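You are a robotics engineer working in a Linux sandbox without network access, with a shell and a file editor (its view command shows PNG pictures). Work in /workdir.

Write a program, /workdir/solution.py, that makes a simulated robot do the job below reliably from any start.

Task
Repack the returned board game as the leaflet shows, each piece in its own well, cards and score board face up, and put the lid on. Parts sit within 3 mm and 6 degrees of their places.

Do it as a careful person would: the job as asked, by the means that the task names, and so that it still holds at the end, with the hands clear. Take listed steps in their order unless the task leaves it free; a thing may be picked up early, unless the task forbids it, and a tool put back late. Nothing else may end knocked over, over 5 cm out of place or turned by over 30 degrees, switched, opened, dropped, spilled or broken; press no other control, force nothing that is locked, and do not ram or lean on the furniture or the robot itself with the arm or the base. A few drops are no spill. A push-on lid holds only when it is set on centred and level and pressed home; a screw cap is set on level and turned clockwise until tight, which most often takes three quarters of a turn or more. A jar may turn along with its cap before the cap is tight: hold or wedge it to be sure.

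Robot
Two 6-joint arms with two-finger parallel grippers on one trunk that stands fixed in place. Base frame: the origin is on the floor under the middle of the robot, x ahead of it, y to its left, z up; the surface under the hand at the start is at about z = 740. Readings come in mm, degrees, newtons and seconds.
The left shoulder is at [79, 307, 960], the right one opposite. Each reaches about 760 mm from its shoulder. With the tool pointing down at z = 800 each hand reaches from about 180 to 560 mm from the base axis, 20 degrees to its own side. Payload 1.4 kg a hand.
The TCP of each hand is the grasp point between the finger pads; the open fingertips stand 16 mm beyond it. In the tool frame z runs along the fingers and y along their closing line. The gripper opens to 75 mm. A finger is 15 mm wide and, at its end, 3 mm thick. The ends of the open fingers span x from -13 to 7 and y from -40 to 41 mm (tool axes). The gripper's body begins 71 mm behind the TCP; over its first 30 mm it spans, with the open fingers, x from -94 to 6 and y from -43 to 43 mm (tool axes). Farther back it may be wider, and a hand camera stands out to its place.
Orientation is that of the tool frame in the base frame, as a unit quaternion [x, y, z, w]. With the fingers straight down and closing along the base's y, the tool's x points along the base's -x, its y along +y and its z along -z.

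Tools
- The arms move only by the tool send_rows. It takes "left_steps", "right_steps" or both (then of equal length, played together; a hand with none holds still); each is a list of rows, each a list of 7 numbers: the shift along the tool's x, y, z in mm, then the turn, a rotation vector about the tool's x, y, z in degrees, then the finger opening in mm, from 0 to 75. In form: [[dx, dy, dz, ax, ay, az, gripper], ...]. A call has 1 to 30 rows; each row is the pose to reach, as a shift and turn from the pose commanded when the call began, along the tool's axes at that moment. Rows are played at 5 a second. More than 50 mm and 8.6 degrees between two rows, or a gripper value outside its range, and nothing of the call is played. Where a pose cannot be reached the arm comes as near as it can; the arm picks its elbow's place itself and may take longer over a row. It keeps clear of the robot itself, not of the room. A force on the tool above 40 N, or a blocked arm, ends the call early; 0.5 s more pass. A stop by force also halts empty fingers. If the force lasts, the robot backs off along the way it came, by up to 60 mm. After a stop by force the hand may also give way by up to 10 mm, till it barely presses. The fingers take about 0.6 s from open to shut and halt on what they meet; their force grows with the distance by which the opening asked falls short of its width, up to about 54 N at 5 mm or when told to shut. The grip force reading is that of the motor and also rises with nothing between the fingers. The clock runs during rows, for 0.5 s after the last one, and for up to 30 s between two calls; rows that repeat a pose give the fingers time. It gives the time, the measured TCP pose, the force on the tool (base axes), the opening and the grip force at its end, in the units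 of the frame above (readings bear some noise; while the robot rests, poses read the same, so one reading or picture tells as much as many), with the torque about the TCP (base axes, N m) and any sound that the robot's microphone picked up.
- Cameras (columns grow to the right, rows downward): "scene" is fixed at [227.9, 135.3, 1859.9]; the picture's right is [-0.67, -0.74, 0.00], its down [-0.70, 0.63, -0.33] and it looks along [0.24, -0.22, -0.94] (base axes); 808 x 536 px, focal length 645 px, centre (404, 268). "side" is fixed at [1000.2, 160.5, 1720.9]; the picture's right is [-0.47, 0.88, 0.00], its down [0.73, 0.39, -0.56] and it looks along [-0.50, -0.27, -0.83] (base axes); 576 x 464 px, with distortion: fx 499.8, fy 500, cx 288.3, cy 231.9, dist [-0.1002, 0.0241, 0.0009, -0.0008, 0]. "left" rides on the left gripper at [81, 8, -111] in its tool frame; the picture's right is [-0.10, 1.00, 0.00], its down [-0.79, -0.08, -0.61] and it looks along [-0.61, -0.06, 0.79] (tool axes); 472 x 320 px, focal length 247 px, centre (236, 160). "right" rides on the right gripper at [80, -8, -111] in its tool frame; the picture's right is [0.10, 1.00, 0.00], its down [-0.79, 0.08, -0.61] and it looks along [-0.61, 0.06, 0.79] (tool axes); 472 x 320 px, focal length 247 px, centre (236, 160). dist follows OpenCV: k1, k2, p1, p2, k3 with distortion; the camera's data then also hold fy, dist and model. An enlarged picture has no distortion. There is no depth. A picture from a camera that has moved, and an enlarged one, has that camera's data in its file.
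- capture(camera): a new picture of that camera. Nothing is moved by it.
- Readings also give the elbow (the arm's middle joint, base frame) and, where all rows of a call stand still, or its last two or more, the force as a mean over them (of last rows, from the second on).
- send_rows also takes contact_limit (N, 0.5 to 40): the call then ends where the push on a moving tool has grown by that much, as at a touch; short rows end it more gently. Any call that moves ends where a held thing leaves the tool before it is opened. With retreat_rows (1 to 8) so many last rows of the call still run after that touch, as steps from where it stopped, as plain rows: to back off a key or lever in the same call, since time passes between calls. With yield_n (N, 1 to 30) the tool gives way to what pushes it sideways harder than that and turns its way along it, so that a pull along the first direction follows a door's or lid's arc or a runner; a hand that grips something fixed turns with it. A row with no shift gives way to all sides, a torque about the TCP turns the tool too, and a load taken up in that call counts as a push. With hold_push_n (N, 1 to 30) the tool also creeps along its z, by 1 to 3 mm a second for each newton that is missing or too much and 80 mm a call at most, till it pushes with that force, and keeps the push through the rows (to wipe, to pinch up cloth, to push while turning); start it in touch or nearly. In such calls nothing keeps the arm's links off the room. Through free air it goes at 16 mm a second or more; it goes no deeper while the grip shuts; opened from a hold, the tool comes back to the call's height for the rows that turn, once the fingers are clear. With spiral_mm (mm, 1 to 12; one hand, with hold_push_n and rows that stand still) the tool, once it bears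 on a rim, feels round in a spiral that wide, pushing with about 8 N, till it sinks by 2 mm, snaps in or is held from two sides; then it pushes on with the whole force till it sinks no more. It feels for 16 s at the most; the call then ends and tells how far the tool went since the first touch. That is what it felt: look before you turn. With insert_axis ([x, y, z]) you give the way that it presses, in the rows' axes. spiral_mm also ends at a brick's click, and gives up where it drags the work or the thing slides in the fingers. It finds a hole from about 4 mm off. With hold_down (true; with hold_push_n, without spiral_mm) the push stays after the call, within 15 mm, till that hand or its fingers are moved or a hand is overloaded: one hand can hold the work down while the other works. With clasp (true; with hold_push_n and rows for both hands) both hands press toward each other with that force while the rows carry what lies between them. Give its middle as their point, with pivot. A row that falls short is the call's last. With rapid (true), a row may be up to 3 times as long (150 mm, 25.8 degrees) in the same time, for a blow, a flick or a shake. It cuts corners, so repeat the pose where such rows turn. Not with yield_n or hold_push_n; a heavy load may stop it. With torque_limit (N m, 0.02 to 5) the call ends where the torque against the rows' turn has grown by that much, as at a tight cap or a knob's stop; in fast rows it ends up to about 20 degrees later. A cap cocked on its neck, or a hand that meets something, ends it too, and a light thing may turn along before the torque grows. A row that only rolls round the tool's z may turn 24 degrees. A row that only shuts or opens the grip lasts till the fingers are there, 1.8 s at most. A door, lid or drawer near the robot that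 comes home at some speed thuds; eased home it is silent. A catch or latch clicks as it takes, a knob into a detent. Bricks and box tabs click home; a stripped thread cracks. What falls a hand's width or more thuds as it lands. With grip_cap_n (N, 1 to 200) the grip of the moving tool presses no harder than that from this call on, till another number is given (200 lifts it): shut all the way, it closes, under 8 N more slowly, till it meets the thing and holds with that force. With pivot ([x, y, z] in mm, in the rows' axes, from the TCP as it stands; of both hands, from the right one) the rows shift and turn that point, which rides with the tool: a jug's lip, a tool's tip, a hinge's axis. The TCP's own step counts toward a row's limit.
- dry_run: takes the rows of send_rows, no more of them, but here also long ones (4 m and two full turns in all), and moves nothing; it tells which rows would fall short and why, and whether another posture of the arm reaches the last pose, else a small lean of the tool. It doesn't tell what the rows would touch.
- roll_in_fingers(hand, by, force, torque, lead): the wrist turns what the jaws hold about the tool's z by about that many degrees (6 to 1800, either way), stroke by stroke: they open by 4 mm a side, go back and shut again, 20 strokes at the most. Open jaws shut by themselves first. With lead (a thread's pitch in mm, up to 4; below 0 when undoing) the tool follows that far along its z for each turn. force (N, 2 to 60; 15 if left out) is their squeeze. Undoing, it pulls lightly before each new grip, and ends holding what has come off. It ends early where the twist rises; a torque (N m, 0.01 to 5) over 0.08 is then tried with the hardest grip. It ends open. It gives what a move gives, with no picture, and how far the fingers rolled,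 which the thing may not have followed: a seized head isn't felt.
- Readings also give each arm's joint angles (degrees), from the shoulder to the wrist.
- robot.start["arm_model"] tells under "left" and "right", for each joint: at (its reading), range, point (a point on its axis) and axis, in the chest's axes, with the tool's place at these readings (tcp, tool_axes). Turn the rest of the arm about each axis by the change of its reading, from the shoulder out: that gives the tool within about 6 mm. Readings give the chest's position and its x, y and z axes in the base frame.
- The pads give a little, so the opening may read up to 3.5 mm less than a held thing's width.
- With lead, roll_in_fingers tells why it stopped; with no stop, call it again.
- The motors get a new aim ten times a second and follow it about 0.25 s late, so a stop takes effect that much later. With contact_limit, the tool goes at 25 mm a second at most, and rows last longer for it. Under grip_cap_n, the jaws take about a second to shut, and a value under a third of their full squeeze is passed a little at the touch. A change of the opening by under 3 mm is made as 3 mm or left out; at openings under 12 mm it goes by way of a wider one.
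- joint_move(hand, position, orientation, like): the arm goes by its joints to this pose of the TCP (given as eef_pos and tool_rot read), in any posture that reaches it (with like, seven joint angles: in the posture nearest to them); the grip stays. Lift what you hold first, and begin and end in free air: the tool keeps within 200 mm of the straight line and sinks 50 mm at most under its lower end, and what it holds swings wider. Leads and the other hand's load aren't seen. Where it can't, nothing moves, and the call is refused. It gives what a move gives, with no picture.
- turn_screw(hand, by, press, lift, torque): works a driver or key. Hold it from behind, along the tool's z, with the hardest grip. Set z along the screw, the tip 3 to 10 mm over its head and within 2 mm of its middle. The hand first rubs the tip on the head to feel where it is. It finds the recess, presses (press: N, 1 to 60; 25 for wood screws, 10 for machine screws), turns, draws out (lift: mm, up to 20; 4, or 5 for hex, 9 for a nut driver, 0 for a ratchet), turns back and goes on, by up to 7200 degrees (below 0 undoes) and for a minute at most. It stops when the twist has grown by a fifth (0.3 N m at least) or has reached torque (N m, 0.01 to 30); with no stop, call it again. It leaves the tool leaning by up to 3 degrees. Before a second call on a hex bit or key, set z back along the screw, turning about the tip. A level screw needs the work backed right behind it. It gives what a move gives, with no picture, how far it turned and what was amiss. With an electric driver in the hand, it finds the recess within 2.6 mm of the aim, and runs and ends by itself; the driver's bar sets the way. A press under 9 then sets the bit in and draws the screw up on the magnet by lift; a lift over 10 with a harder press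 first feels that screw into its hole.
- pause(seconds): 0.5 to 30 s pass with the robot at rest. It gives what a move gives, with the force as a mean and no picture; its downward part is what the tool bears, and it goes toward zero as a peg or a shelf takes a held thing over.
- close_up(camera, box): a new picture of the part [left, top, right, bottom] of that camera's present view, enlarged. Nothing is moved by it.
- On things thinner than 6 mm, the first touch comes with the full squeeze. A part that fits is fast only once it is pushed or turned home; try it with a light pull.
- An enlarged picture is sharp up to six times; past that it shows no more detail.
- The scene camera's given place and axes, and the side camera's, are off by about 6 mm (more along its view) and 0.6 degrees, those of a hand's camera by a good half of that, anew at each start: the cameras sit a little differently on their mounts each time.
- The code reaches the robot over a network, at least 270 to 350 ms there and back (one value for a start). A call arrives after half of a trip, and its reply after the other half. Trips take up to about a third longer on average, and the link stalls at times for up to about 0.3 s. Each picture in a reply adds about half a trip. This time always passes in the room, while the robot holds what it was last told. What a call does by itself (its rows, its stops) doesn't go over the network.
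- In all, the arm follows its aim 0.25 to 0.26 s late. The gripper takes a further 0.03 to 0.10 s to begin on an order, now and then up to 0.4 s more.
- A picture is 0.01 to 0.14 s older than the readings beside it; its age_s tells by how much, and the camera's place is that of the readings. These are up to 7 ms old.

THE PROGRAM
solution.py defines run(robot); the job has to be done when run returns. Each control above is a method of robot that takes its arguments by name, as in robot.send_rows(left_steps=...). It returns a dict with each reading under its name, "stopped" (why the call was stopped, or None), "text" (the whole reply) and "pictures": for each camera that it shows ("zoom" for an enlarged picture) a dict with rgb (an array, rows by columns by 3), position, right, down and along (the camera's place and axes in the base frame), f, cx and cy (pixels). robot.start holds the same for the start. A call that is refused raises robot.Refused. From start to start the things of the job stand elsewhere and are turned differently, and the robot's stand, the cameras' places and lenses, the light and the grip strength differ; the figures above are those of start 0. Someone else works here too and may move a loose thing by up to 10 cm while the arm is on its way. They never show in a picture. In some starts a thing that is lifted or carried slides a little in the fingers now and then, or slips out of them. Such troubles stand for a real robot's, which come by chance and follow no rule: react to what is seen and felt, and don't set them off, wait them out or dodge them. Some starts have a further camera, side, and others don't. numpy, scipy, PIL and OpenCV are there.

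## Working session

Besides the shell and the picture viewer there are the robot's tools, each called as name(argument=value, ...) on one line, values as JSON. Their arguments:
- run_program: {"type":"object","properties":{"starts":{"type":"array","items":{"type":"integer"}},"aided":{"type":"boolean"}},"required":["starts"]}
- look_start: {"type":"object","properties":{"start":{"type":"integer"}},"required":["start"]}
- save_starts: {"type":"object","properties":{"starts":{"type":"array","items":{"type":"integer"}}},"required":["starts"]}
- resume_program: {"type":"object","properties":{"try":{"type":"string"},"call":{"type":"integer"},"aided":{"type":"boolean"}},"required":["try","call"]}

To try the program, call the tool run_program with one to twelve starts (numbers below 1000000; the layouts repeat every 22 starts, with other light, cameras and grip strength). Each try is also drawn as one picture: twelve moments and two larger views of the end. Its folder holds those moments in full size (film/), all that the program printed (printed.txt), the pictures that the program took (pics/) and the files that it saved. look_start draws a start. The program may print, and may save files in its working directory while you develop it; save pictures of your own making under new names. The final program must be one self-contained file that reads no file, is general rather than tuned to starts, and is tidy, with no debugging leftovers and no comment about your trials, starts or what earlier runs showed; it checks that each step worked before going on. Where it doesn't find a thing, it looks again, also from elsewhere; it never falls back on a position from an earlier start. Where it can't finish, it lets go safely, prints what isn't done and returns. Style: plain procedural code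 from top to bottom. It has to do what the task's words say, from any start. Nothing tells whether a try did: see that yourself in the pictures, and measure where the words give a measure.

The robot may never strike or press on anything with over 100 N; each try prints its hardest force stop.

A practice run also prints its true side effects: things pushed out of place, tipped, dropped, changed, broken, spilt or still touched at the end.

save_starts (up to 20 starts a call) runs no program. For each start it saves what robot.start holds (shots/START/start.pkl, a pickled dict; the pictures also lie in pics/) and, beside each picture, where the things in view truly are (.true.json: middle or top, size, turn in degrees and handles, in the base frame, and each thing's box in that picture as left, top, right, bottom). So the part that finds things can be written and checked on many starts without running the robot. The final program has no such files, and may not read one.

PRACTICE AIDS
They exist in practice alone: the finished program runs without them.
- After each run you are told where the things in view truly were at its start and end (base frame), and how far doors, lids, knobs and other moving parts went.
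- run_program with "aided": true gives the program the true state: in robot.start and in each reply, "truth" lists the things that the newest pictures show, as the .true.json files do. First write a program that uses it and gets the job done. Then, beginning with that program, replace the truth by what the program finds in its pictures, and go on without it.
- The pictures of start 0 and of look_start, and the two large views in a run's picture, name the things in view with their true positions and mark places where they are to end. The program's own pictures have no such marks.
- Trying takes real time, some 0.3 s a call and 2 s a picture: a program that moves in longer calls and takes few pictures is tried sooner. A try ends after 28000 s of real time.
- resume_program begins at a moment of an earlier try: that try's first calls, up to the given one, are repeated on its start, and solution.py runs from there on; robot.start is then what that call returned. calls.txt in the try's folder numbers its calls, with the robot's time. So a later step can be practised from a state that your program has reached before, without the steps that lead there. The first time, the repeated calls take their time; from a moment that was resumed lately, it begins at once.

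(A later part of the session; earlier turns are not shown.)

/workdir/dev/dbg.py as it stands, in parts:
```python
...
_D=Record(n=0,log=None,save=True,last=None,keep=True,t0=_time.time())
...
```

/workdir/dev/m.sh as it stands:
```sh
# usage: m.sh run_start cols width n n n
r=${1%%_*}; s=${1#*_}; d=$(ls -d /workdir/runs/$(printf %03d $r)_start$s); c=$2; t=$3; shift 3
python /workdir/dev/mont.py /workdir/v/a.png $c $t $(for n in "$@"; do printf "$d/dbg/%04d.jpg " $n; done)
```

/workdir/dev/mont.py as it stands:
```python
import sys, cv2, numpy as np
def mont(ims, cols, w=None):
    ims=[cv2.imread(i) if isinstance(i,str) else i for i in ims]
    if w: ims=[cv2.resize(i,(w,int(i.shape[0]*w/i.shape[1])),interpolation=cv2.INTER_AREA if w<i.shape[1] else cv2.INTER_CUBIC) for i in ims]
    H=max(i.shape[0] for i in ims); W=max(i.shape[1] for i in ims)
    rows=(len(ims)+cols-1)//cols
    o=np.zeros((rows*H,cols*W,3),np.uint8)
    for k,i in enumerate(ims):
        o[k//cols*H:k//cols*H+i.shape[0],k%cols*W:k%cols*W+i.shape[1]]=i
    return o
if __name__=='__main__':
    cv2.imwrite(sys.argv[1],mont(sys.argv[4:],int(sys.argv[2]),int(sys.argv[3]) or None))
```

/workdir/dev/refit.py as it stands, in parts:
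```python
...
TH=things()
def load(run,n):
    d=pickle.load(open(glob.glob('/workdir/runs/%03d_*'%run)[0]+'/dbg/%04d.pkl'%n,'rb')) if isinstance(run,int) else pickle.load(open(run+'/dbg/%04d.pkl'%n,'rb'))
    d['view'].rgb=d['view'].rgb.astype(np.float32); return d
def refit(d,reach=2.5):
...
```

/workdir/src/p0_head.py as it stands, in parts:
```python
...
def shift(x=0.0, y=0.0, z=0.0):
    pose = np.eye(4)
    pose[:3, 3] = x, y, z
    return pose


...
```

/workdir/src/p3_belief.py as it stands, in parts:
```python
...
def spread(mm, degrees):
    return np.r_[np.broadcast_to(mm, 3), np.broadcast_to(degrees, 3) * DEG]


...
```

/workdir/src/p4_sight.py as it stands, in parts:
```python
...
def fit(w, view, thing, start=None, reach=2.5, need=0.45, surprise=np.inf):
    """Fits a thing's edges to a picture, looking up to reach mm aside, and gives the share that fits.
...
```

```bash
cd /workdir; grep -n "TROUBLE\|PACK sc\|STAGE sc\|SEAT sc\|== state\|look\|SLID" runs/079_start182/log.txt | awk -F: '$1>700' | cut -c1-170 | tail -90
```

```text
712:PACK score board 0.0 right 0.0 t=945/576
736:  look [-0.01 -0.51  0.08] [-0.03  0.28  2.12] [ 0.6 -1.4  1.6]
741:  look [-0.07 -0.71  0.09] [-0.23 -0.05 -6.4 ] [ 0.6 -0.8  2.7]
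746:SEAT score board True 0.97 [0.37 0.   0.86]  t=986/606
747:== state 617
750:TROUBLE the score board does not lie within its fence t=994/611
755:SEAT score board True 0.98 [0.35 0.05 1.56]  t=1004/617
772:== state 626
775:TROUBLE the score board does not lie within its fence t=1012/622
792:== state 632
793:PACK score board 0.3 right 10.0 t=1012/623
805:SLID [ 8.66 -0.22 -1.24 -0.41  0.01 -0.66] t=1034/634
820:  look [ 0.2  -0.06  0.03] [-0.1   0.2   1.91] [-1.8 -0.7 -0.4]
825:  look [0.35 0.18 0.04] [ 0.77 -0.27 -5.82] [-3.7 -4.8  0.2]
830:SEAT score board True 0.87 [0.62 0.1  0.7 ]  t=1055/650
831:== state 664
834:TROUBLE the score board does not lie within its fence t=1064/655
851:== state 670
852:PACK score board 0.9 left 0.0 t=1064/656
876:  look [-0.42  0.26 -0.07] [-0.38  0.37  2.73] [ 2.  -4.5 -3.2]
881:  look [-0.07  0.13 -0.17] [ 0.76  0.19 -6.13] [-5.1  7.2  1.9]
886:SEAT score board True 0.99 [-1.05 -0.03  0.68]  t=1109/682
887:== state 702
890:TROUBLE the score board does not lie within its fence t=1117/686
907:== state 708
908:PACK score board 0.4 right 10.0 t=1117/687
932:  look [ 0.1   0.38 -0.16] [-0.68  0.53  2.15] [-3.8 -5.2  0.7]
937:  look [ 0.38  0.58 -0.24] [ 0.16  0.13 -5.75] [-1.5 -3.3  1.3]
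942:SEAT score board True 0.86 [0.27 0.26 0.84]  t=1160/709
943:== state 739
946:TROUBLE the score board does not lie within its fence t=1169/713
963:== state 745
964:PACK score board 0.9 right 10.0 t=1169/714
988:  look [ 0.13 -0.08 -0.15] [ 0.47 -0.18  3.14] [ 2.   2.4 -3.5]
993:  look [ 0.47  0.18 -0.21] [-0.59  0.66 -6.  ] [-0.7 -1.6  2.4]
998:SEAT score board True 0.87 [0.43 0.74 0.93]  t=1212/737
999:== state 776
1014:== state 792
1029:== state 806
1043:== state 822
1057:== state 837
```

```bash
cd /workdir; cat src/p9_box.py
```

```text
# ---------------------------------------------------------------- pulling the box within reach

WORK_PLACES = [(x, y) for x in (310, 340) for y in (0, 40, -40, 80, -80)]


def work_yaw(w):
    """The box is to stand across the robot's front, that way round which is nearer to how the lid lies."""
    if w.work_yaw is None:
        w.work_yaw = np.copysign(90 * DEG, yaw_of(pose_of(w, w.lid)))
    return w.work_yaw


def box_is_placed(w):
    pose, slack = pose_of(w, w.box), 25 if any(piece.packed for piece in w.pieces) else 10
    return (abs(pose[0, 3] - 325) < 15 + slack and abs(pose[1, 3]) < 80 + slack
            and abs(wrapped(yaw_of(pose) - work_yaw(w))) < 0.6 * slack * DEG)


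def box_ways(w):
    """Ways of the box to a work place, each with its cost and the pieces that stand in it."""
    start = pose_of(w, w.box)
    spin = wrapped(work_yaw(w) - yaw_of(start))
    fixed = solids_of(w, [w.lid]) + [w.leaflet]
    options = []
    for spin in [spin] + [spin - np.copysign(2 * np.pi, spin)] * int(abs(spin) > 110 * DEG):
        for x, y in WORK_PLACES:
            for timing in TIMINGS:
                way = ground_way(start, np.array([x, y]), spin, timing)
                blockers = [piece for piece in w.pieces
                            if not piece.packed and is_hit(w.box, way, solids_of(w, [piece]), 13)]
                cost = 3 * len(blockers) + 20 * is_hit(w.box, way, fixed, 8) + abs(spin) / 2
                options.append((cost + (x - 310) / 30 + (y / 60) ** 2 + 0.1 * TIMINGS.index(timing), way, blockers))
    return possible(options)


def place_box(w):
    """Takes the box one step towards a place that both hands reach well."""
    for _, way, blockers in box_ways(w)[:25]:
        dbg("BOX", round(_, 1), way[-1][:2, 3], [b.name for b in blockers])  #DBG
        if blockers:
            swept = [(raised(pose, 20), w.box.size / 2 + 8) for pose in way[::-5]]
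            for piece in blockers:
                if set_aside(w, piece, ways_in(w, piece, way[-1]), swept):
                    return
            return make_room(w, blockers[0], swept)
        if drag(w, w.box, [way], ([grip for grip, _ in w.box.grips], 20, 0)):
            return
    make_room(w, w.box)


# ---------------------------------------------------------------- the lid

SQUEEZE, HOOK_DEPTH, COCK_X, COCK_Y = 15.0, 13.0, 17.0, 19.0
BEND = np.array([0.3, 0.1, 0.1, 0.4, 1.2, 0.6]) * DEG
LID_HALF_HEIGHT, LID_GYRATION = LID_SIZE[2] / 2, 125.0
LID_TIMINGS = TIMINGS[:2] + [((0.4, 1), (0, 0.6), (0, 1))]


def clasp_tip(hand):
    """The outer edge of the inner fingertip, with which a wide open hand bears on the lid's side."""
    return np.array([1, -40.4 * HANDS[hand], 16])


def clasp_grip(w, hand, tilt, gap):
    """The tool's pose in the lid's frame, with its fingertip a gap away from the lid's side."""
    side = HANDS[hand]
    return (turn(Z, 90 * DEG - work_yaw(w)) @ shift(side * (LID_SIZE[0] / 2 + gap), 0, 8) @ turn(Y, 10 * DEG * side)
            @ turn(Z, -90 * DEG) @ turn(Y, -tilt * DEG) @ DOWN @ shift(*-clasp_tip(hand)))


def clasp_plan(w, lid):
    """The cost of lifting the lid from a pose onto the box between both hands, and each hand's tilt."""
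    seat = pose_of(w, w.box) @ w.lid.seat
    poses = np.array([lid, raised(lid, 90), raised(seat, 70), seat])
    total, tilts, solids = 0, {}, solids_of(w, [w.box]) + [w.leaflet]
    for hand in HANDS:
        options = []
        for tilt in (12, 0, 22):
            tools = np.concatenate([poses @ clasp_grip(w, hand, tilt, gap) for gap in (18, -SQUEEZE)])
            cost = strain(w, hand, tools).max() + 0.02 * abs(tilt - 12)
            if np.isfinite(cost) and clearance(tools[:2], hand_points(75), solids).min() > 8:
                options.append((cost, tilt))
        cost, tilts[hand] = min(options, default=(np.inf, 0))
        total += cost
    return total, tilts


def shove_lid(w, spin):
    """Turns the lid by shoving a side near its end with the shut fingers, and tells whether it could."""
    start, options = pose_of(w, w.lid), []
    fingers = np.array([pose @ shift(z=-6)
                        for pose, _ in grips(0, [(yaw, 0) for yaw in range(0, 360, 20)], (0, 20, 35, 50))])
    for quarter, most in product(range(4), (40 * DEG, 22 * DEG)):
        side, (depth, length) = turn(Z, quarter * 90 * DEG), np.roll(LID_SIZE[:2] / 2, quarter)
        lever, angle = -np.sign(spin) * (length - 16), np.clip(spin, -most, most)
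        pivot = start @ side @ shift(y=-LID_GYRATION ** 2 / lever)
        way = pivot @ turn(Z, np.linspace(0, angle + np.copysign(2 * DEG, spin), 50)) @ inv(pivot) @ start
        tools = side @ shift(-depth - 10, lever) @ fingers
        tools = tools[clearance(tools, hand_points(0), [(np.eye(4), LID_SIZE / 2)]) > 3]
        x, y = way[-1][:2, 3]
        if 330 < x < max(660, start[0, 3]) and abs(y) < 520 and not is_hit(w.lid, way, obstacles(w, [w.lid])[1:], 25):
            options.append((np.hypot(x - 500, y / 2) / 100 + 6 * abs(spin - angle), way, tools))
    return any(drag(w, w.lid, [way], (tools, 0, 0)) for _, way, tools in possible(options))


def bring_lid(w):
    """Takes the lid one step towards a place where both hands can lift it, even if it ends a little askew.

    If it has to turn much and there is no room for that, it is first pulled into the open.
    """
    start = pose_of(w, w.lid)
    spin = wrapped(work_yaw(w) - yaw_of(start))
    if abs(spin) < 12 * DEG:
        places = [(sum(min(clasp_plan(w, on_table(x + 10, y, work_yaw(w) + askew * DEG) @ w.lid.rests[0])[0], 5)
                       for askew in (-7, 7)), (x, y)) for x, y in product(range(340, 581, 30), range(-260, 261, 40))]
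    elif shove_lid(w, spin):
        return
    else:
        places = [(np.hypot(x - 490, abs(y) - 350) / 100, (x, y))
                  for x, y in product(range(430, 581, 30), range(-420, 421, 70))]
    places = possible((cost + norm(place - start[:2, 3]) / 500, np.array(place)) for cost, place in places
                      if cost < 10 and norm(place - start[:2, 3]) > 50)
    ways = (ground_way(start, place, spin * (abs(spin) < 12 * DEG), timing)
            for _, place in places for timing in LID_TIMINGS)
    ways = list(islice((way for way in ways if not is_hit(w.lid, way, obstacles(w, [w.lid])[1:], 16)), 12))
    if not (drag(w, w.lid, ways, (top_grips(w.lid), 75, PUSH)) or drag_nearer(w, w.lid)):
        raise Trouble("no hand can pull the lid within reach")


def pair_pose(w):
    """A frame between the two fingertips that clasp the lid."""
    left, right = (tool_pose(w, hand) @ shift(*clasp_tip(hand)) for hand in HANDS)
    across = (left - right)[:3, 3]
    ahead = np.cross(across, (left + right)[:3, 2])
    axes = np.stack([across, ahead, np.cross(across, ahead)], 1)
    pose = shift(*(left + right)[:3, 3] / 2)
    pose[:3, :3] = axes / norm(axes, axis=0)
    return pose


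def move_lid(w, goals, pace):
    """Carries the clasped lid through poses."""
    start, held = pose_of(w, w.lid), inv(pair_pose(w)) @ pose_of(w, w.lid)
    way = [start]
    for goal in goals:
        way += between(way[-1], goal, pace, pace / 2)
    lead(w, {hand: [pose @ inv(start) @ tool_pose(w, hand) for pose in way[1:]] for hand in HANDS}, 2, True)
    suppose(w, w.lid, pair_pose(w) @ held, spread(1 + 0.02 * pace * len(way), 0.5 + 0.04 * len(way)))
    for hand in HANDS:
        at = w.index[hand + " bend"]
        w.cov[at, at] += np.diag((BEND / 3) ** 2)


def see_lid(w):
    """Looks with all cameras at the box and the clasped lid, which may have swung between the fingertips.

    One picture alone may mislead, so they are weighed in that order in which they agree best.
    """
    views = [take_view(w, hand) for hand in HANDS] + [view_of(w, "scene", w.lid, 15)]
    swings = pose_of(w, w.lid) @ shift(z=8) @ turn(X, np.array([0, -5, 5, -11, 11]) * DEG) @ shift(z=-8)
    loosen(w, w.lid, spread(0, (0, 2, 0)))
    cov, values, results = w.cov, w.value, []
    for k, pose in enumerate(swings):
        for first in range(3):
            w.cov, w.value = cov.copy(), dict(values, lid=pose)
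            order = views[first:] + views[:first]
            shares = np.array([fit(w, view, w.lid, reach=5, need=0.3, surprise=7) for view in order])
            results.append((0.1 * bool(k) - shares.sum(), shares, w.cov, w.value))
        if cheapest(*results)[0] < -2.1:
            break
    _, shares, w.cov, w.value = cheapest(*results)
    dbg("  orders", [(round(float(r[0]), 2)) for r in results], shares)  #DBG
    if np.sum(shares >= 0.3) < 2:
        raise Trouble("the lid is not where it should be")
    for view in views:
        fit(w, view, w.box, reach=3, need=0.6, surprise=5)
    off = as_step(inv(pose_of(w, w.box) @ w.lid.seat) @ pose_of(w, w.lid)) / spread(1, 1)  #DBG
    dbg("LID", off, [w.arms[h].force.tolist() for h in HANDS], *[w.value[h + " bend"] / DEG for h in HANDS])  #DBG


def clasp_lid(w, tilts):
    for hand in HANDS:
        w.arms[hand].opening = 75.0
        rise(w, hand)
        travel(w, hand, raised(pose_of(w, w.lid) @ clasp_grip(w, hand, tilts[hand], 18), 75))
        locate(w, hand, w.lid)
    for hand in HANDS:
        tip = shift(*clasp_tip(hand))
        for gap, height in ((14, 12), (6, 0)):
            goal = raised(pose_of(w, w.lid) @ clasp_grip(w, hand, tilts[hand], gap), height)
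            close_in(w, hand, tip, goal @ tip, 1.5, 1, pace=8)
            if height:
                see(w, hand, w.lid)
    lead(w, {hand: [pose_of(w, w.lid) @ clasp_grip(w, hand, tilts[hand], gap) for gap in np.linspace(5, -SQUEEZE, 10)]
             for hand in HANDS}, 2)
    w.clasped = True
    for hand in HANDS:
        forget(w, hand + " bend", BEND)
    loosen(w, w.lid, flat_spread(3, 1))
    see_lid(w)


def unclasp_lid(w):
    """Moves the hands apart and up."""
    outward = pair_pose(w)[:3, 0]
    w.clasped = False
    for hand in HANDS:
        forget(w, hand + " bend")
        w.value[hand + " bend"][:] = 0
    for move in (lambda side: shift(*outward * side * 14), lambda side: shift(z=70)):
        lead(w, {hand: between(tool_pose(w, hand), move(side) @ tool_pose(w, hand), 4, 2)
                 for hand, side in HANDS.items()})


def cocked(w, aside, depth, rises):
    """The lid's pose with its near left corner lowest: aside from the box's corner along x and y,
    a depth below the rim, and with the next corners along x and y higher by the rises."""
    corner = np.sign(pose_of(w, w.box)[:2, :2].T @ (-1, 1))
    inside, outside = corner * (LID_SIZE[:2] / 2 - WALL), corner * (np.array([BOX_X, BOX_Y]) + aside)
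    tilt = turn(Y, rises[0] / 2 / inside[0]) @ turn(X, -rises[1] / 2 / inside[1])
    return pose_of(w, w.box) @ shift(*outside, BOX_TOP - depth) @ tilt @ shift(*-inside, LID_HALF_HEIGHT)


def hook_lid_on(w, gap):
    """Hooks one corner of the lid over the box. Then draws it against the left wall and lowers its right end,
    and draws it against the near wall and lowers its far side."""
    for depth, pace in ((-20, 8), (-6, 2), (3, 2), (HOOK_DEPTH, 2)):
        see_lid(w)
        move_lid(w, [cocked(w, gap, depth, (COCK_X, COCK_Y))], pace)
    for steps in ([((-2, gap), (COCK_X, COCK_Y)), ((-3.5, gap), (0, COCK_Y))],
                  [((1, -2), (0, COCK_Y)), ((1, -4), (0, 0))]):
        see_lid(w)
        loosen(w, w.box, flat_spread(4, 1))
        move_lid(w, [cocked(w, aside, HOOK_DEPTH, rises) for aside, rises in steps], 1)
    for _ in range(3):
        see_lid(w)
        height, lean = lid_height(w)
        if height < 5 or height + 100 * lean > LID_SIZE[2] - WALL - 2:
            break
        lid = pose_of(w, w.lid)
        move_lid(w, [on_table(*lid[:2, 3], yaw_of(lid)) @ raised(w.lid.seat, max(height - 12, 1))], 2)
    if height >= 15:
        raise Trouble("the lid does not go over the box")


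def lid_height(w):
    """How high the lid is above its seat, and how far it leans."""
    lid = pose_of(w, w.lid)
    return lid[2, 3] - TABLE - w.lid.seat[2, 3], np.arccos(min(lid[2, 2], 1))


def lift_lid_on(w, tilts):
    """Lifts the lid between both hands and sets it on the box; if it does not go on, it is laid down again."""
    for hand in HANDS:
        park(w, hand)
    see(w, "scene", w.box, 20)
    clasp_lid(w, tilts)
    lying = pose_of(w, w.lid)
    lifted = raised(lying, TABLE + CARRY_HEIGHT + 10 + LID_HALF_HEIGHT - lying[2, 3])
    try:
        for _ in range(2):
            move_lid(w, [lifted], 6)
        hook_lid_on(w, 3 + w.lid.tries / 3)
    except Trouble:
        move_lid(w, [raised(pose_of(w, w.lid), lifted[2, 3] - pose_of(w, w.lid)[2, 3]), lifted, raised(lying, 12)], 6)
        move_lid(w, [raised(lying, -2)], 2)
        raise
    unclasp_lid(w)
    suppose(w, w.lid, pose_of(w, w.lid), spread((1, 1, 5), 1.5))


def press_lid(w):
    """Presses the lid home with two fingertips, and looks whether it is."""
    lid = pose_of(w, w.lid)
    ways = approach(lid @ np.array(top_grips(w.lid)), REACH_IN)
    _, k, hand = min((*best_way(w, hand, ways, 75, [(obstacles(w, w.things), 3, 18)]), hand) for hand in HANDS)
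    grip = top_grips(w.lid)[k]
    take_over(w, hand)
    travel(w, hand, approach(lid @ grip, REACH_IN)[-1])
    see(w, hand, w.lid)
    lid = pose_of(w, w.lid)
    home = on_table(*lid[:2, 3], yaw_of(lid)) @ w.lid.seat
    close_in(w, hand, np.eye(4), raised(lid @ grip, 2), 2, 2, pace=8)
    tool = tool_pose(w, hand)
    lead(w, {hand: between(tool, raised(home @ grip, -10), 2, 2)}, 4)
    dbg("PRESS", w.arms[hand].force, (tool - tool_pose(w, hand))[:3, 3])  #DBG
    slide(w, hand, approach(tool, REACH_IN)[-1], 8)
    suppose(w, w.lid, home, spread((2, 2, 4), 1.5))
    see(w, hand, w.lid)
    park(w, hand)
    see(w, "scene", w.lid, 20)
    height, lean = lid_height(w)
    dbg("HOME", height, lean / DEG)  #DBG
    w.lid.packed = abs(height) < 2.5 and lean < 1.2 * DEG


def check_board(w):
    """Looks from above, with the hands out of the way, whether the score board lies within its fence."""
    board = w.pieces[-1]
    for hand in HANDS:
        park(w, hand)
    see(w, "scene", w.box, 20)
    seat = pose_of(w, board)
    suppose(w, board, seat, spread((1.5, 1.5, 3), 1))
    seen = fit_lengthwise(w, view_of(w, "scene", board, 20), board)
    if not seen or norm((pose_of(w, board) - seat)[:2, 3]) > 2.8:
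        # At first a hand takes a closer look; if the doubt comes back, the board is set in anew.
        board.packed, board.found = False, seen and board.failures > 0
        raise Trouble("the score board does not lie within its fence")
    dbg("BOARD", (pose_of(w, board) - seat)[:3, 3])  #DBG


def close_box(w):
    """Takes the lid one step towards its place on the box."""
    if is_in_box(w, pose_of(w, w.lid)) and lid_height(w)[0] < 15:
        return press_lid(w)
    if not is_in_box(w, pose_of(w, w.lid)):
        check_board(w)
    cost, tilts = clasp_plan(w, pose_of(w, w.lid))
    dbg("CLASP", round(cost, 1), tilts, pose_of(w, w.lid)[:3, 3], yaw_of(pose_of(w, w.lid)) / DEG)  #DBG
    if cost > 1 + w.lid.tries / 2:
        return bring_lid(w)
    lift_lid_on(w, tilts)
    press_lid(w)
```

```bash
cd /workdir; sed -n 742,776p runs/079_start182/log.txt | cut -c1-200; for n in 832 888 944 1000; do sed -n "$n,$((n+3))p" runs/079_start182/log.txt | cut -c1-200; done; grep -h "BOARD" runs/079_*/log.txt runs/072_*/log.txt runs/071_*/log.txt | cut -c1-40 | awk 'NR%3==0' | tr '\n' ' '
```

```text
  creep [-0.2  -0.07 -0.  ] [ 0.91 -0.48 -0.85]
  fit 342 right box f298 n216 share 0.82 step [-0.57 -0.34 -0.32] [-0.03  0.08  0.  ] chi 0.8 
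  fit 343 right box f311 n195 share 0.84 step [-0.03 -0.2   0.17] [-0.02  0.02  0.04] chi 0.8 
  fit 344 right score board f311 n357 share 0.97 step [-0.    0.36  0.93] [ 0.67 -0.13  0.11] chi 1.4 
SEAT score board True 0.97 [0.37 0.   0.86]  t=986/606
== state 617
  fit 345 scene box f3216 n425 share 0.74 step [-0.1   0.04  0.39] [-0.05  0.01  0.01] chi 0.9 
  fit 346 scene score board f3972 n407 share 0.93 step [ 0.17 -6.88 -1.16] [-0.05 -3.2   0.17] chi 3.6 
TROUBLE the score board does not lie within its fence t=994/611
  creep [-0.   -0.02 -0.06] [1.09 0.14 0.15]
  fit 347 left box f247 n343 share 0.77 step [-0.6  -0.25 -0.38] [-0.    0.06  0.14] chi 1.6 
  fit 348 left box f342 n324 share 0.74 step [ 0.04  0.01 -0.14] [-0.04 -0.04  0.06] chi 1.0 
  fit 349 left score board f342 n399 share 0.98 step [-0.07  0.37  1.73] [ 0.3  -0.55  0.07] chi 2.4 
SEAT score board True 0.98 [0.35 0.05 1.56]  t=1004/617
left off [ 0.67  0.27 -1.22 -1.23  1.08 -0.84] base [-7.98  2.68 -0.43 -0.12 -0.68 -0.17] mount [  85.44    5.71 -114.3 ] given [  80.56    7.83 -110.76] [1.09 0.14 0.15]
right off [-0.82  0.12  0.2   2.74 -2.42  1.95] base [ 7.87 -2.09 -2.91  0.19 -1.31 -0.21] mount [  75.7    -6.75 -106.14] given [  80.4    -7.83 -110.76] [ 0.91 -0.48 -0.85]
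    box (array([310.65, -37.72, 739.35]), np.float64(89.0), np.float64(1.0)) 
    lid (array([ 710.69, -502.42,  756.02]), np.float64(60.4), np.float64(1.0)) 
    orange card pack (array([ 277.46, -101.09,  762.48]), np.float64(89.0), np.float64(1.0)) packed
    purple card pack (array([278.88, -23.11, 762.46]), np.float64(-91.0), np.float64(1.0)) packed
    tub (array([280.06,  40.88, 758.45]), np.float64(59.0), np.float64(1.0)) packed
    timer (array([328.76,  23.99, 759.81]), np.float64(79.0), np.float64(0.0)) packed
    first die (array([361.46,   7.39, 761.55]), np.float64(89.0), np.float64(1.0)) packed
    second die (array([362.12,  43.38, 761.55]), np.float64(179.0), np.float64(1.0)) packed
    green pawn (array([ 352.06, -123.46,  760.57]), np.float64(134.0), np.float64(1.0)) packed
    red pawn (array([352.63, -92.47, 760.57]), np.float64(104.0), np.float64(1.0)) packed
    blue pawn (array([353.2 , -61.47, 760.56]), np.float64(-31.0), np.float64(1.0)) packed
    yellow pawn (array([353.76, -30.48, 760.55]), np.float64(-106.0), np.float64(1.0)) packed
    score board (array([278.54, -36.77, 778.86]), np.float64(89.0), np.float64(1.0)) packed
leaflet (array([883.32, -90.52, 890.  ]), np.float64(1.0), array([150.  , 225.64, 150.  ]))
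== state 626
  fit 350 scene box f3219 n434 share 0.74 step [-0.03  0.03  0.21] [-0.03  0.01 -0.01] chi 0.6 
  fit 351 scene score board f3974 n413 share 0.92 step [ 0.49 11.11 -1.38] [ 0.04 -3.13  0.16] chi 4.1 
TROUBLE the score board does not lie within its fence t=1012/622
left off [ 0.67  0.27 -1.22 -1.23  1.07 -0.84] base [-7.98  2.67 -0.42 -0.12 -0.67 -0.17] mount [  85.43    5.71 -114.3 ] given [  80.56    7.83 -110.76] [1.09 0.14 0.15]
  fit 371 scene box f3213 n416 share 0.75 step [-0.16  0.11  0.25] [-0.04  0.    0.03] chi 1.2 
  fit 372 scene score board f3971 n413 share 0.91 step [ 0.35 11.13 -1.46] [ 0.02 -3.17  0.14] chi 4.1 
TROUBLE the score board does not lie within its fence t=1064/655
left off [ 0.66  0.27 -1.22 -1.23  1.07 -0.84] base [-8.02  2.63 -0.42 -0.11 -0.66 -0.16] mount [  85.43    5.71 -114.31] given [  80.56    7.83 -110.76] [1.09 0.14 0.15]
  fit 391 scene box f3215 n421 share 0.76 step [ 0.06 -0.02  0.11] [-0.01  0.01  0.01] chi 0.6 
  fit 392 scene score board f3974 n406 share 0.93 step [ 0.27 -8.69 -1.41] [-0.02 -3.19 -0.09] chi 3.8 
TROUBLE the score board does not lie within its fence t=1117/686
left off [ 0.66  0.23 -1.19 -1.24  1.04 -0.85] base [-7.87  2.7  -0.5  -0.1  -0.66 -0.17] mount [  85.43    5.69 -114.28] given [  80.55    7.83 -110.75] [1.08 0.13 0.14]
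  fit 411 scene box f3215 n423 share 0.74 step [ 0.06 -0.02  0.1 ] [-0.01  0.01 -0.01] chi 0.6 
  fit 412 scene score board f3972 n416 share 0.91 step [ -0.11 -10.94  -1.56] [-0.   -3.18 -0.13] chi 4.1 
TROUBLE the score board does not lie within its fence t=1169/713
left off [ 0.66  0.23 -1.2  -1.24  1.04 -0.85] base [-7.86  2.73 -0.51 -0.09 -0.66 -0.17] mount [  85.43    5.69 -114.28] given [  80.55    7.83 -110.75] [1.08 0.13 0.14]
  fit 431 scene box f3219 n427 share 0.00 step [ 1.34 -0.01  0.2 ] [-0.01 -0.14 -0.05] chi 8.2 REJECT
  fit 432 scene box f3219 n389 share 0.72 step [1.49 0.01 0.05] [-0.02  0.03 -0.08] chi 0.5 
  fit 433 scene score board f3972 n421 share 0.98 step [-1.09  0.49  2.27] [ 0.17 -0.33 -0.14] chi 1.1 
BOARD [-1.07  0.48  2.25] t=1220/741
BOARD [-0.19 -0.37  2.91] t=973/569 BOARD [ 1.45 -1.02  6.03] t=907/564 BOARD [-0.08 -0.5   3.73] t=799/478 BOARD [ 2.18  0.49 10.56] t=990/592 BOARD [-1.07  0.48  2.25] t=1220/741 BOARD [-0.76  0.49  1.35] t=1306/784 BOARD [-0.48 -1.51  1.51] t=903/542 BOARD [-0.05 -1.04  1.1 ] t=1126/699 BOARD [-0.24 -0.74  1.61] t=803/485 BOARD [-0.3  -0.81  1.33] t=897/532 BOARD [ 0.16 -0.52  1.48] t=942/570 BOARD [-0.44 -1.15  0.83] t=900/522 BOARD [-0.99 -0.86  1.4 ] t=1232/771 BOARD [-0.27 -0.13  1.52] t=1021/670 BOARD [-0.69  1.   -0.06] t=1011/659 BOARD [-0.19 -1.36  2.37] t=1143/758 BOARD [-0.36 -1.4   1.77] t=1244/810 BOARD [0.82 1.14 1.06] t=999/632 BOARD [-0.49  0.02 -0.6 ] t=1040/685 BOARD [-0.19  0.49  1.78] t=1064/693 BOARD [ 0.39 -0.44  0.37] t=947/627 BOARD [-0.34 -0.85  1.95] t=1093/771 BOARD [-0.34 -0.85  1.73] t=1193/832 BOARD [-0.43 -0.69  1.23] t=1210/837 BOARD [-0.35  0.47  1.25] t=1016/703 BOARD [-1.1  -1.41  0.88] t=1069/732 BOARD [-0.27  0.84  2.71] t=965/662 BOARD [-0.11 -0.19  1.38] t=1064/755 BOARD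 [ 0.35 -0.1   1.52] t=912/629 BOARD [-1.15 -0.05  5.11] t=1071/730 BOARD [-1.25  0.89  1.67] t=1019/699 BOARD [0.5  0.32 4.02] t=974/657 BOARD [0.66 0.33 3.5 ] t=1070/711 
```

```bash
cd /workdir; sh dev/m.sh 79_182 2 780 346 351 412 433; sed -n 140,300p src/p4_sight.py
```

```text
    for outline in outlines:
        free &= outside(pixels, outline) > margin
    return free


def solids_of(w, things):
    """The blocks that make up things, as pairs of a pose and half sizes."""
    return [(pose @ shift(*middle), half) for thing in things if thing.found
            for pose in [pose_of(w, thing)] for middle, half in thing.solids]


def blocked(points, eye, solids):
    """Which points are hidden from an eye by solids."""
    hidden = np.zeros(len(points), bool)
    for pose, half in solids:
        local = carry(inv(pose), np.vstack([points, eye]))
        ray = local[-1] - local[:-1] + 1e-9
        a, b = (0.2 - half - local[:-1]) / ray, (half - 0.2 - local[:-1]) / ray
        enter, leave = np.minimum(a, b).max(1), np.maximum(a, b).min(1)
        hidden |= (leave > np.maximum(enter, 0)) & (enter < 1)
    return hidden


# ---------------------------------------------------------------- matching coloured shapes

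def match(w, view, thing, poses, reach, facing=False, from_above=False, ground="mat"):
    """Slides a thing's coloured shape over a picture, level or facing the camera, by up to reach.

    The poses share one place. Gives the best few pairs of a score from 0 to 1 and a pose.
    """
    camera = camera_belief(w, view.camera)[0]
    plane = shift(*poses[0][:3, 3])
    if facing:
        plane[:3, :3] = camera[:3, :3]
    else:
        plane[2, 3] = extent(thing, poses[0])[1][2] - thing.size.min() / 5
    eye = np.array([0, 0, 1e5]) if from_above else (inv(plane) @ camera)[:3, 3]
    cell = np.sqrt(thing.size[:2].prod()) / (9 if from_above else 24)
    cell = min(cell, 6.0 if from_above else 2.5)
    marks = [(points, colour) for points, colour in thing.marks if np.ptp(points[:, 0]) > 3 * cell]
    # Much else is grey, so a grey part tells only against the mat, and with the coloured part beside it.
    pale = any(colour == "grey" for _, colour in thing.parts)
    colours = [colour for colour in dict.fromkeys(colour for _, colour in thing.parts + marks)
               if colour and not (pale and colour == "grey" and ground != "mat")]
    shapes = []
    for pose in poses:
        parts = sorted(thing.parts, key=lambda part: -norm(carry(pose, part[0]).mean(0) - camera[:3, 3]))
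        local = [(carry(inv(plane) @ pose, points), colour) for points, colour in parts + marks]
        shapes.append([((eye + (p - eye) * eye[2] / (eye[2] - p[:, 2:]))[:, :2] / cell, colour) for p, colour in local])
    gap, ring = (1.5, 3.5) if from_above else (1, 5)
    half = int(min(max(np.abs(p).max() for shape in shapes for p, _ in shape), 120) + ring + 1)
    moves = (np.broadcast_to(reach, 2) / cell).astype(int) + 1
    grid = np.meshgrid(*[np.arange(-half - m, half + m + 1) * cell for m in moves], [0.0])
    points = carry(inv(camera) @ plane, np.stack(grid, -1)[:, :, 0])
    pixels = project(view, points)
    seen = in_sight(view, pixels, hand_outlines(w, view), 1) & (points[..., 2] > 20)
    if from_above:
        rgb = sample(view, pixels)
        view = Record(tint=view.tint, level=cv2.medianBlur(rgb[..., 1].astype(np.uint8), 41) + 1.0)
    else:
        blur = 0.4 * cell * view.f / norm(eye)
        rgb = sample(Record(rgb=cv2.GaussianBlur(view.rgb, (0, 0), blur)), pixels)
    glare = 0.5 * likeness(view, rgb, "white")
    layers = [likeness(view, rgb, colour) for colour in colours]
    backdrop = (1 - np.max(layers, 0)) * (likeness(view, rgb, "mat") if ground == "mat" else 1)
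    layers = [np.maximum(layer, glare) for layer in layers]

    def total(layer, mask):
        return cv2.matchTemplate((layer * seen).astype(np.float32), mask.astype(np.float32), cv2.TM_CCORR)

    scores = []
    for shape in shapes:
        labels = np.zeros((2 * half + 1, 2 * half + 1), np.uint8)
        for outline, colour in shape:
            corners = cv2.convexHull(np.round((outline + half) * 16).astype(np.int32))
            if colour:
                cv2.fillConvexPoly(labels, corners, 1 + colours.index(colour) if colour in colours else 255, shift=4)
            else:
                labels[(cv2.fillConvexPoly(labels * 0, corners, 1, shift=4) > 0) & (labels == 0)] = 255
        body = (labels > 0) & (labels < 255)
        distance = cv2.distanceTransform((labels == 0).astype(np.uint8), cv2.DIST_L2, 3)
        rim = (distance > gap) & (distance <= ring)
        inner = sum(total(layer, labels == 1 + k) for k, layer in enumerate(layers))
        if pale:
            area = np.maximum(total(1, labels == 1), 0.5 * np.sum(labels == 1))
            inner *= ramp((total(layers[0], labels == 1) + 2) / (area + 2), 0, 0.4)
        scores.append(inner / np.maximum(total(1, body), 0.4 * body.sum() + 1)
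                      * total(backdrop, rim) / np.maximum(total(1, rim), 0.3 * rim.sum()))
    best, which = np.max(scores, 0), np.argmax(scores, 0)
    matches = []
    for _ in range(4):
        row, column = np.unravel_index(best.argmax(), best.shape)
        move = plane[:3, :2] @ (np.array([column, row]) - moves) * cell
        matches.append((float(best[row, column]), shift(*move) @ poses[which[row, column]]))
        cv2.circle(best, (int(column), int(row)), int(thing.size[:2].min() / cell), 0, -1)
    return matches


# ---------------------------------------------------------------- fitting edges

def shows_top(view, pose, pixels_per_mm=2):
    """Whether a picture shows the print on a thing's top clearly."""
    distance = norm(pose[:3, 3])
    return view.f > pixels_per_mm * distance and -pose[:3, 2] @ pose[:3, 3] > 0.45 * distance


def outline_points(view, thing, pose):
    """Points on a thing's outline in its own frame, their outward normals in the picture, and their parts."""
    outlines = [project(view, carry(pose, points)) for points, _ in thing.parts + thing.lines]
    sharp = shows_top(view, pose, 2 if thing.size.max() < 100 else 0.8)
    if thing.die:
        # Glare may wash the pips out.
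        rgb = sample(view, project(view, carry(pose, BETWEEN_PIPS))[None])
        sharp = sharp and (likeness(view, rgb, "red") + likeness(view, rgb, "mat")).mean() > 0.3
    spacing = max(2.0, 0.06 * np.sqrt(thing.size[:2].prod()) * view.f / max(norm(pose[:3, 3]), 120) / 2)
    found = []
    for k, ((points, colour), outline) in enumerate(zip(thing.parts + thing.lines * int(sharp), outlines)):
        if colour is None:
            continue
        order, normals = hull(outline)
        ahead = np.roll(order, -1)
        ends = np.r_[0, np.cumsum(norm(outline[ahead] - outline[order], axis=1))]
        places = np.interp(np.linspace(0, ends[-1], int(np.clip(ends[-1] / spacing, 8, 500)), endpoint=False) + 0.5,
                           ends, np.arange(len(ends)))
        side = np.minimum(places.astype(int), len(order) - 1)
        samples = points[order[side]] + (places - side)[:, None] * (points[ahead[side]] - points[order[side]])
        pixels, keep = project(view, carry(pose, samples)), np.ones(len(samples), bool)
        if thing.die and thing.holder and len(thing.lines) > 3 and sharp:
            keep &= samples[:, 2] > 6
        for j, (other, other_colour) in enumerate(thing.parts):
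            nearer = norm(carry(pose, other).mean(0)) < norm(carry(pose, points).mean(0))
            if j != k < len(thing.parts) and (nearer or other_colour == colour):
                keep &= outside(pixels, outlines[j]) > -0.3
        found.append((samples[keep], normals[side[keep]], np.full(keep.sum(), k)))
    return [np.concatenate(column) for column in zip(*found)]


def box_points(view, box, pose):
    """The same for the edges of the box that stand out from where it is seen, with their kinds."""
    eye, points, out, kinds = inv(pose)[:3, 3], box.edges[:, :3], box.edges[:, 3:], box.kinds
    facing = ((eye - points) * out).sum(1) > 0
    keep = np.where((kinds == 1) | (kinds == 3), ~facing, facing | (kinds == 0))
    behind = points + (points - eye) * ((BOX_TOP - INSERT_TOP) / max(eye[2] - BOX_TOP, 1))
    keep &= (kinds != 2) | (np.abs(behind[:, :2]) < (BOX_X - 4, BOX_Y - 4)).all(1)
    keep &= ~blocked(points, eye, [(shift(*middle), half) for middle, half in box.solids])
    points, out = points[keep], out[keep]
    pixels = project(view, carry(pose, points))
    along = project(view, carry(pose, points + 0.5 * np.cross((0, 0, 1), out))) - pixels
    normals = along[:, ::-1] * (1, -1) / (norm(along, axis=1)[:, None] + 1e-9)
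    normals *= np.sign(((project(view, carry(pose, points + 0.5 * out)) - pixels) * normals).sum(1))[:, None]
    return points, normals, kinds[keep]


def edge_offsets(view, thing, pixels, normals, kinds, reach):
    """How far along its normal each point's edge lies, and how clear that edge is, from 0 to 1."""
    places = np.arange(-reach - 3, reach + 3.01, 0.5)
    line = pixels[:, None] + places[:, None] * normals[:, None]
    across = (normals[:, ::-1] * (1, -1))[:, None]
    profile = sum(sample(view, line + k * across) for k in (-1, 0, 1)) / 3
    inner, outer = profile[:, 4:-8] + 12, profile[:, 8:-4] + 12
    change, places = 2 * (outer - inner) / (outer + inner), places[6:-6]
```

View /workdir/v/a.png

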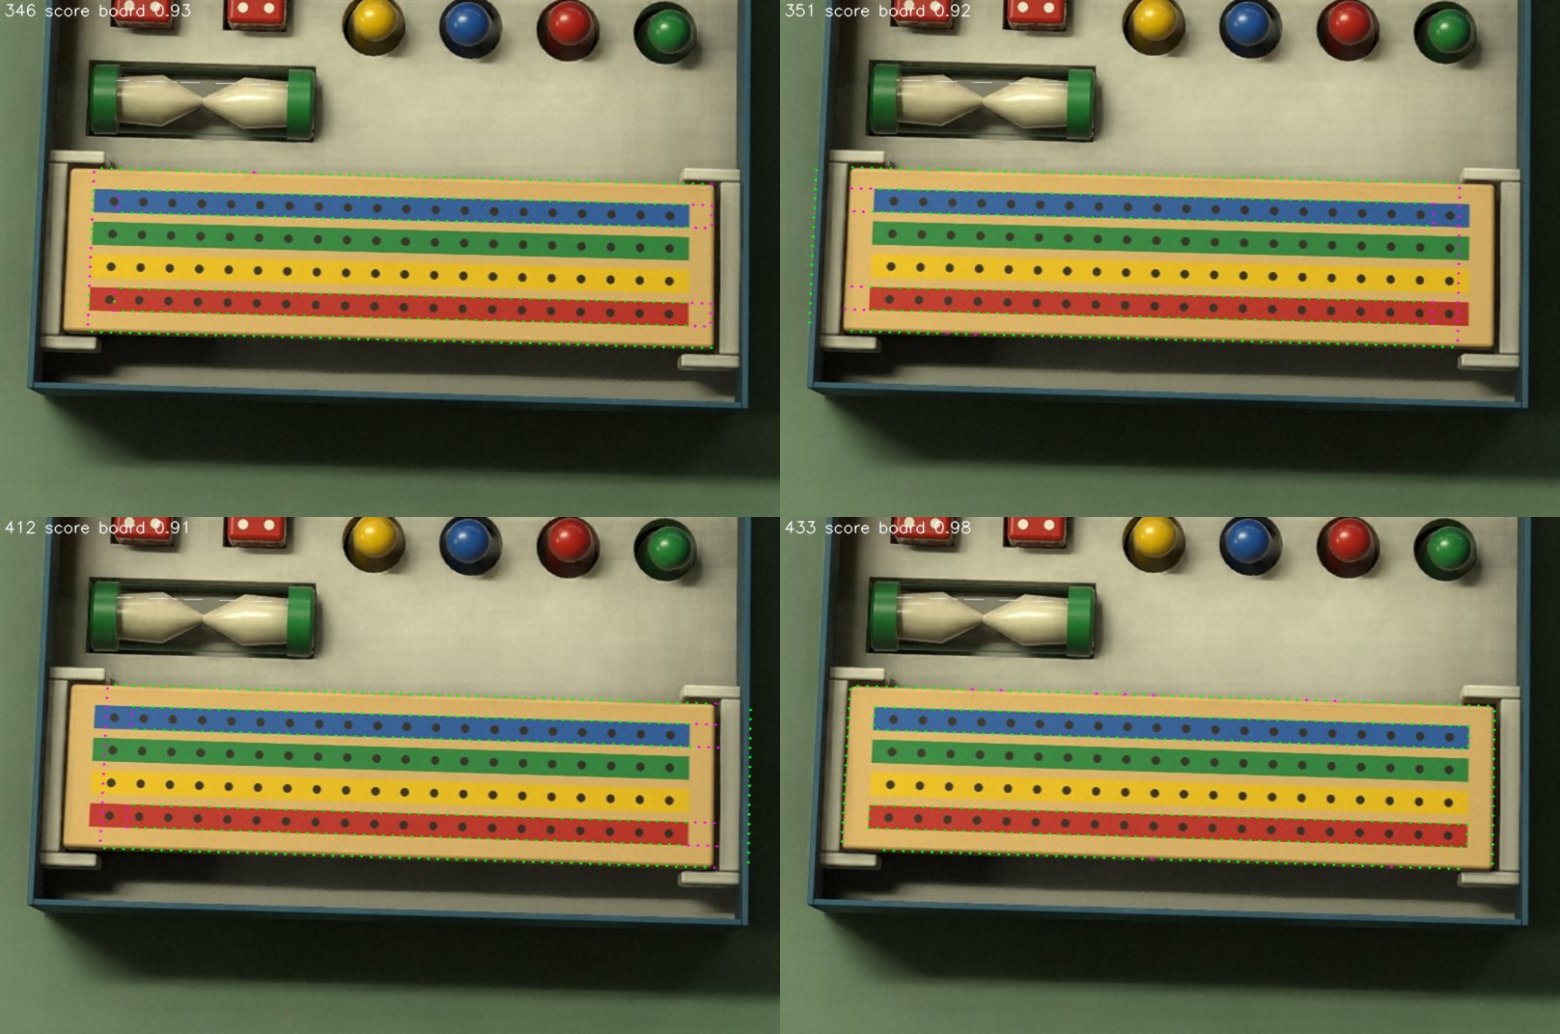

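```bash
cd /workdir; sed -n 300,385p src/p4_sight.py; cat dev/refit.py | head -40
```

```text
    change, places = 2 * (outer - inner) / (outer + inner), places[6:-6]
    if thing.name == "box":
        strength = (change * BOX_CUES[kinds][:, None]).sum(-1)
    else:
        colours = np.array([colour for _, colour in thing.parts + thing.lines])[kinds]
        own, printed = np.zeros(profile.shape[:2]), colours == "white"
        for colour in set(colours):
            own[colours == colour] = likeness(view, profile[colours == colour], colour)
        for colour in {colour for _, colour in thing.marks} | ({"white"} if thing.name else set()):
            own = np.maximum(own, 0.6 * likeness(view, profile, colour))
        gate = np.clip(own[:, :-12] - own[:, 12:], 0, 1)
        strength = norm(change - 0.6 * change.mean(-1, keepdims=True), axis=-1) * (0.2 + 0.8 * gate)
        within, beyond = inner.min(-1), outer.min(-1)
        whiteness = ramp(within / inner.max(-1), 0.35, 0.6)
        strength[printed] = (2 * (within - beyond) / (within + beyond) * whiteness)[printed]
    rows = np.arange(len(pixels))
    rank = np.minimum(strength, 0.3 + 0.2 * strength) * np.exp(-0.5 * (places / reach) ** 2)
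    at = np.clip(rank.argmax(1), 1, len(places) - 2)
    clear = ramp(strength[rows, at], 0.04, 0.18)
    slope = ((outer - inner) * (change / (outer + inner))[rows, at][:, None]).sum(-1)
    for _ in range(4):
        at = np.clip(at - 1 + np.argmax([slope[rows, at + k] for k in (-1, 0, 1)], 0), 1, len(places) - 2)
    before, peak, after = (slope[rows, at + k] for k in (-1, 0, 1))
    crest = np.clip(0.5 * (before - after) / np.minimum(before - 2 * peak + after, -1e-9), -1, 1)
    return places[at] + 0.5 * crest, clear


def fit(w, view, thing, start=None, reach=2.5, need=0.45, surprise=np.inf):
    """Fits a thing's edges to a picture, looking up to reach mm aside, and gives the share that fits.

    The filter learns from it if that share is as large as needed. A fit that lies more spreads from what
    was expected than the surprise allows counts as none. The thing's support is the number of points that fit.
    """
    camera, by_camera = camera_belief(w, view.camera)
    world, by_thing = belief(w, thing.name, thing.holder)
    expected = inv(camera) @ world
    slope = by_thing - adjoint(inv(expected)) @ by_camera
    prior = slope @ w.cov @ slope.T + np.diag(spread(0.08, 0.05) ** 2)
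    pose = expected if start is None else inv(camera) @ start
    scale = view.f / max(norm(pose[:3, 3]), 120)
    outlines = hand_outlines(w, view) if thing.name else []
    solids = solids_of(w, [other for other in w.things if other is not thing and thing.name])
    tolerance, stride = max(1.0, 0.3 * scale), max(1.0, scale / 4)
    for pixels_aside in np.geomspace(max(reach * scale, 4), max(0.6 * scale, 2.5), 5):
        points, normals, kinds = (box_points if thing.name == "box" else outline_points)(view, thing, pose)
        local = carry(pose, points)
        pixels = project(view, local)
        keep = in_sight(view, pixels, outlines, max(3, scale)) & (local[:, 2] > 20)
        keep &= ~blocked(carry(camera, local), camera[:3, 3], solids)
        if thing.name == "lid":
            # Its lower edge does not show against the walls of the box, which have the same colour.
            walls = solids_of(w, [w.box])[1:]
            keep &= (points[:, 2] > 1 - LID_SIZE[2] / 2) | ~blocked(carry(camera, 2 * local), camera[:3, 3], walls)
        if keep.sum() < 12:
            thing.support = 0
            return 0.0
        points, normals, pixels, kinds = points[keep], normals[keep], pixels[keep], kinds[keep]
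        offsets, clear = edge_offsets(view, thing, pixels, normals * stride, kinds, pixels_aside / stride)
        targets, bias = (pixels * normals).sum(1) + offsets * stride, 0
        for _ in range(3):
            local = carry(pose, points)
            errors = targets - (project(view, local) * normals).sum(1)
            pull = np.c_[normals, -(normals * local[:, :2]).sum(1) / local[:, 2]] * view.f / local[:, 2:] @ pose[:3, :3]
            rows = np.c_[pull, np.cross(points, pull)]
            weights = clear / (1 + (4 * (errors - bias) / pixels_aside) ** 2)
            weights = weights * min(1, 40 / len(points)) / (0.4 * tolerance) ** 2
            # Glare and blur shift all edges of one kind alike, so such a shift says little about the pose.
            members = (kinds[:, None] == np.arange(kinds.max() + 1)) * weights[:, None]
            means = (members / (members.sum(0) + (0.4 * tolerance) ** -2)).T
            bias, telling = (means @ errors)[kinds], (rows - (means @ rows)[kinds]).T * weights
            information, away = telling @ rows, as_step(inv(expected) @ pose)
            pose = pose @ as_pose(np.linalg.solve(information + inv(prior), telling @ errors - inv(prior) @ away))
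    errors -= bias
    step = as_step(inv(expected) @ pose)
    thing.support = np.sum((np.abs(errors) < tolerance) & (clear > 0.3)) * (step @ inv(prior) @ step < surprise ** 2)
    share = thing.support / len(points)
    dbg_fit(w, view, thing, locals())  #DBG
    if share >= need:
        learn(w, slope, prior, step, information)
    return share


import sys,pickle,glob; sys.path[:0]=['/workdir','/workdir/dev']
import solution as S; from solution import *
S._D.save=False
def things():
    b=new_box(); P=new_pieces(); b.edges,b.kinds=box_edges(P); return {t.name:t for t in [b,new_lid()]+P}
TH=things()
def load(run,n):
    d=pickle.load(open(glob.glob('/workdir/runs/%03d_*'%run)[0]+'/dbg/%04d.pkl'%n,'rb')) if isinstance(run,int) else pickle.load(open(run+'/dbg/%04d.pkl'%n,'rb'))
    d['view'].rgb=d['view'].rgb.astype(np.float32); return d
def refit(d,reach=2.5):
    t=TH[d['name']]
    S.camera_belief=lambda w,c:(d['camera'],np.zeros((6,6)))
    S.belief=lambda w,n,h:(d['camera']@d['expected'],np.eye(6))
    S.hand_outlines=lambda w,v:d['outlines']; S.solids_of=lambda w,x:d['solids']
    w=Record(cov=d['prior']-np.diag(spread(.08,.05)**2),things=[],arms={},value={})
    s=S.fit(w,d['view'],t,reach=reach,need=2)
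    return s,S._D.last,S._D.im
```

```bash
cd /workdir/dev; cat > o15.py <<'EOF'
from refit import *
for n in (346,351,412,433):
    d=load('/workdir/runs/079_start182',n); t=TH[d['name']]
    refit(d)
    w=Record(cov=d['prior']-np.diag(spread(.08,.05)**2),things=[],arms={},value={})
    for mm in (0,-4,4,-8,8,-12,12):
        s=S.fit(w,d['view'],t,d['camera']@d['expected']@shift(mm),need=2); L=S._D.last
        print(n,mm,round(s,2),(L['step']/spread(1,1)).round(2),np.sqrt(L['step']@inv(L['prior'])@L['step']).round(1))
    print(np.sqrt(np.diag(d['prior']))/spread(1,1))
EOF
python o15.py
```

```text
346 0 0.86 [ 0.36  0.14  1.67 -1.42 -0.26  0.2 ] 1.5
346 -4 0.93 [-6.87 -0.3  -1.18 -3.19 -0.02  0.17] 3.6
346 4 0.9 [ 7.62 -0.26 -1.32 -3.14 -0.11  0.18] 3.6
346 -8 0.92 [-7.79 -0.29 -0.88 -3.37  0.09  0.17] 3.8
346 8 0.76 [ 8.08  0.19  1.37 -0.94 -0.29  0.2 ] 2.2
346 -12 0.9 [-10.86  -0.33  -1.43  -3.19   0.     0.17] 4.1
346 12 0.91 [11.1  -0.27 -1.45 -3.18 -0.06  0.17] 4.1
[4.28 1.52 3.06 1.01 1.01 1.01]
351 0 0.87 [ 0.37  0.17  1.73 -0.79 -0.35  0.19] 1.1
351 -4 0.9 [-7.58  0.1   1.15 -0.64  0.11  0.15] 1.9
351 4 0.89 [ 7.64 -0.29 -1.3  -3.09 -0.12  0.16] 3.6
351 -8 0.91 [-7.75 -0.32 -0.85 -3.33  0.05  0.16] 3.8
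351 8 0.77 [ 8.08  0.16  1.36 -0.86 -0.35  0.19] 2.2
351 -12 0.89 [-10.73  -0.03  -0.11  -0.9    0.03   0.15] 2.7
351 12 0.91 [11.12 -0.29 -1.37 -3.12 -0.1   0.16] 4.1
[4.28 1.52 3.04 1.01 1.   1.01]
412 0 0.88 [ 0.25  0.38  1.52 -0.86 -0.38 -0.1 ] 1.1
412 -4 0.82 [-7.56  0.42  1.61 -0.72 -0.2  -0.12] 2.0
412 4 0.88 [ 0.25  0.41  1.53 -0.54 -0.33 -0.11] 0.9
412 -8 0.92 [-7.8  -0.01 -0.6  -3.13  0.03 -0.14] 3.6
412 8 0.77 [ 7.95  0.31  1.13 -1.02 -0.29 -0.11] 2.2
412 -12 0.91 [-10.93  -0.09  -1.58  -3.19  -0.05  -0.14] 4.1
412 12 0.91 [11.01 -0.13 -1.49 -3.17 -0.09 -0.14] 4.1
[4.28 1.51 3.02 1.01 1.   1.01]
433 0 0.89 [ 0.48  0.84  1.71 -2.57 -0.2  -0.14] 2.7
433 -4 0.9 [-7.76  0.93  0.41 -0.77  0.04 -0.16] 2.1
433 4 0.98 [ 0.46  1.1   2.27 -0.33 -0.17 -0.14] 1.1
433 -8 0.91 [-7.88  0.56 -1.15 -3.32  0.03 -0.16] 3.8
433 8 0.91 [ 8.13  0.61 -0.12 -3.24 -0.12 -0.15] 3.8
433 -12 0.91 [-10.93   0.56  -1.49  -3.11  -0.04  -0.15] 4.1
433 12 0.92 [11.    0.51 -1.35 -3.13 -0.1  -0.15] 4.1
[4.28 1.51 3.02 1.01 1.   1.01]
```

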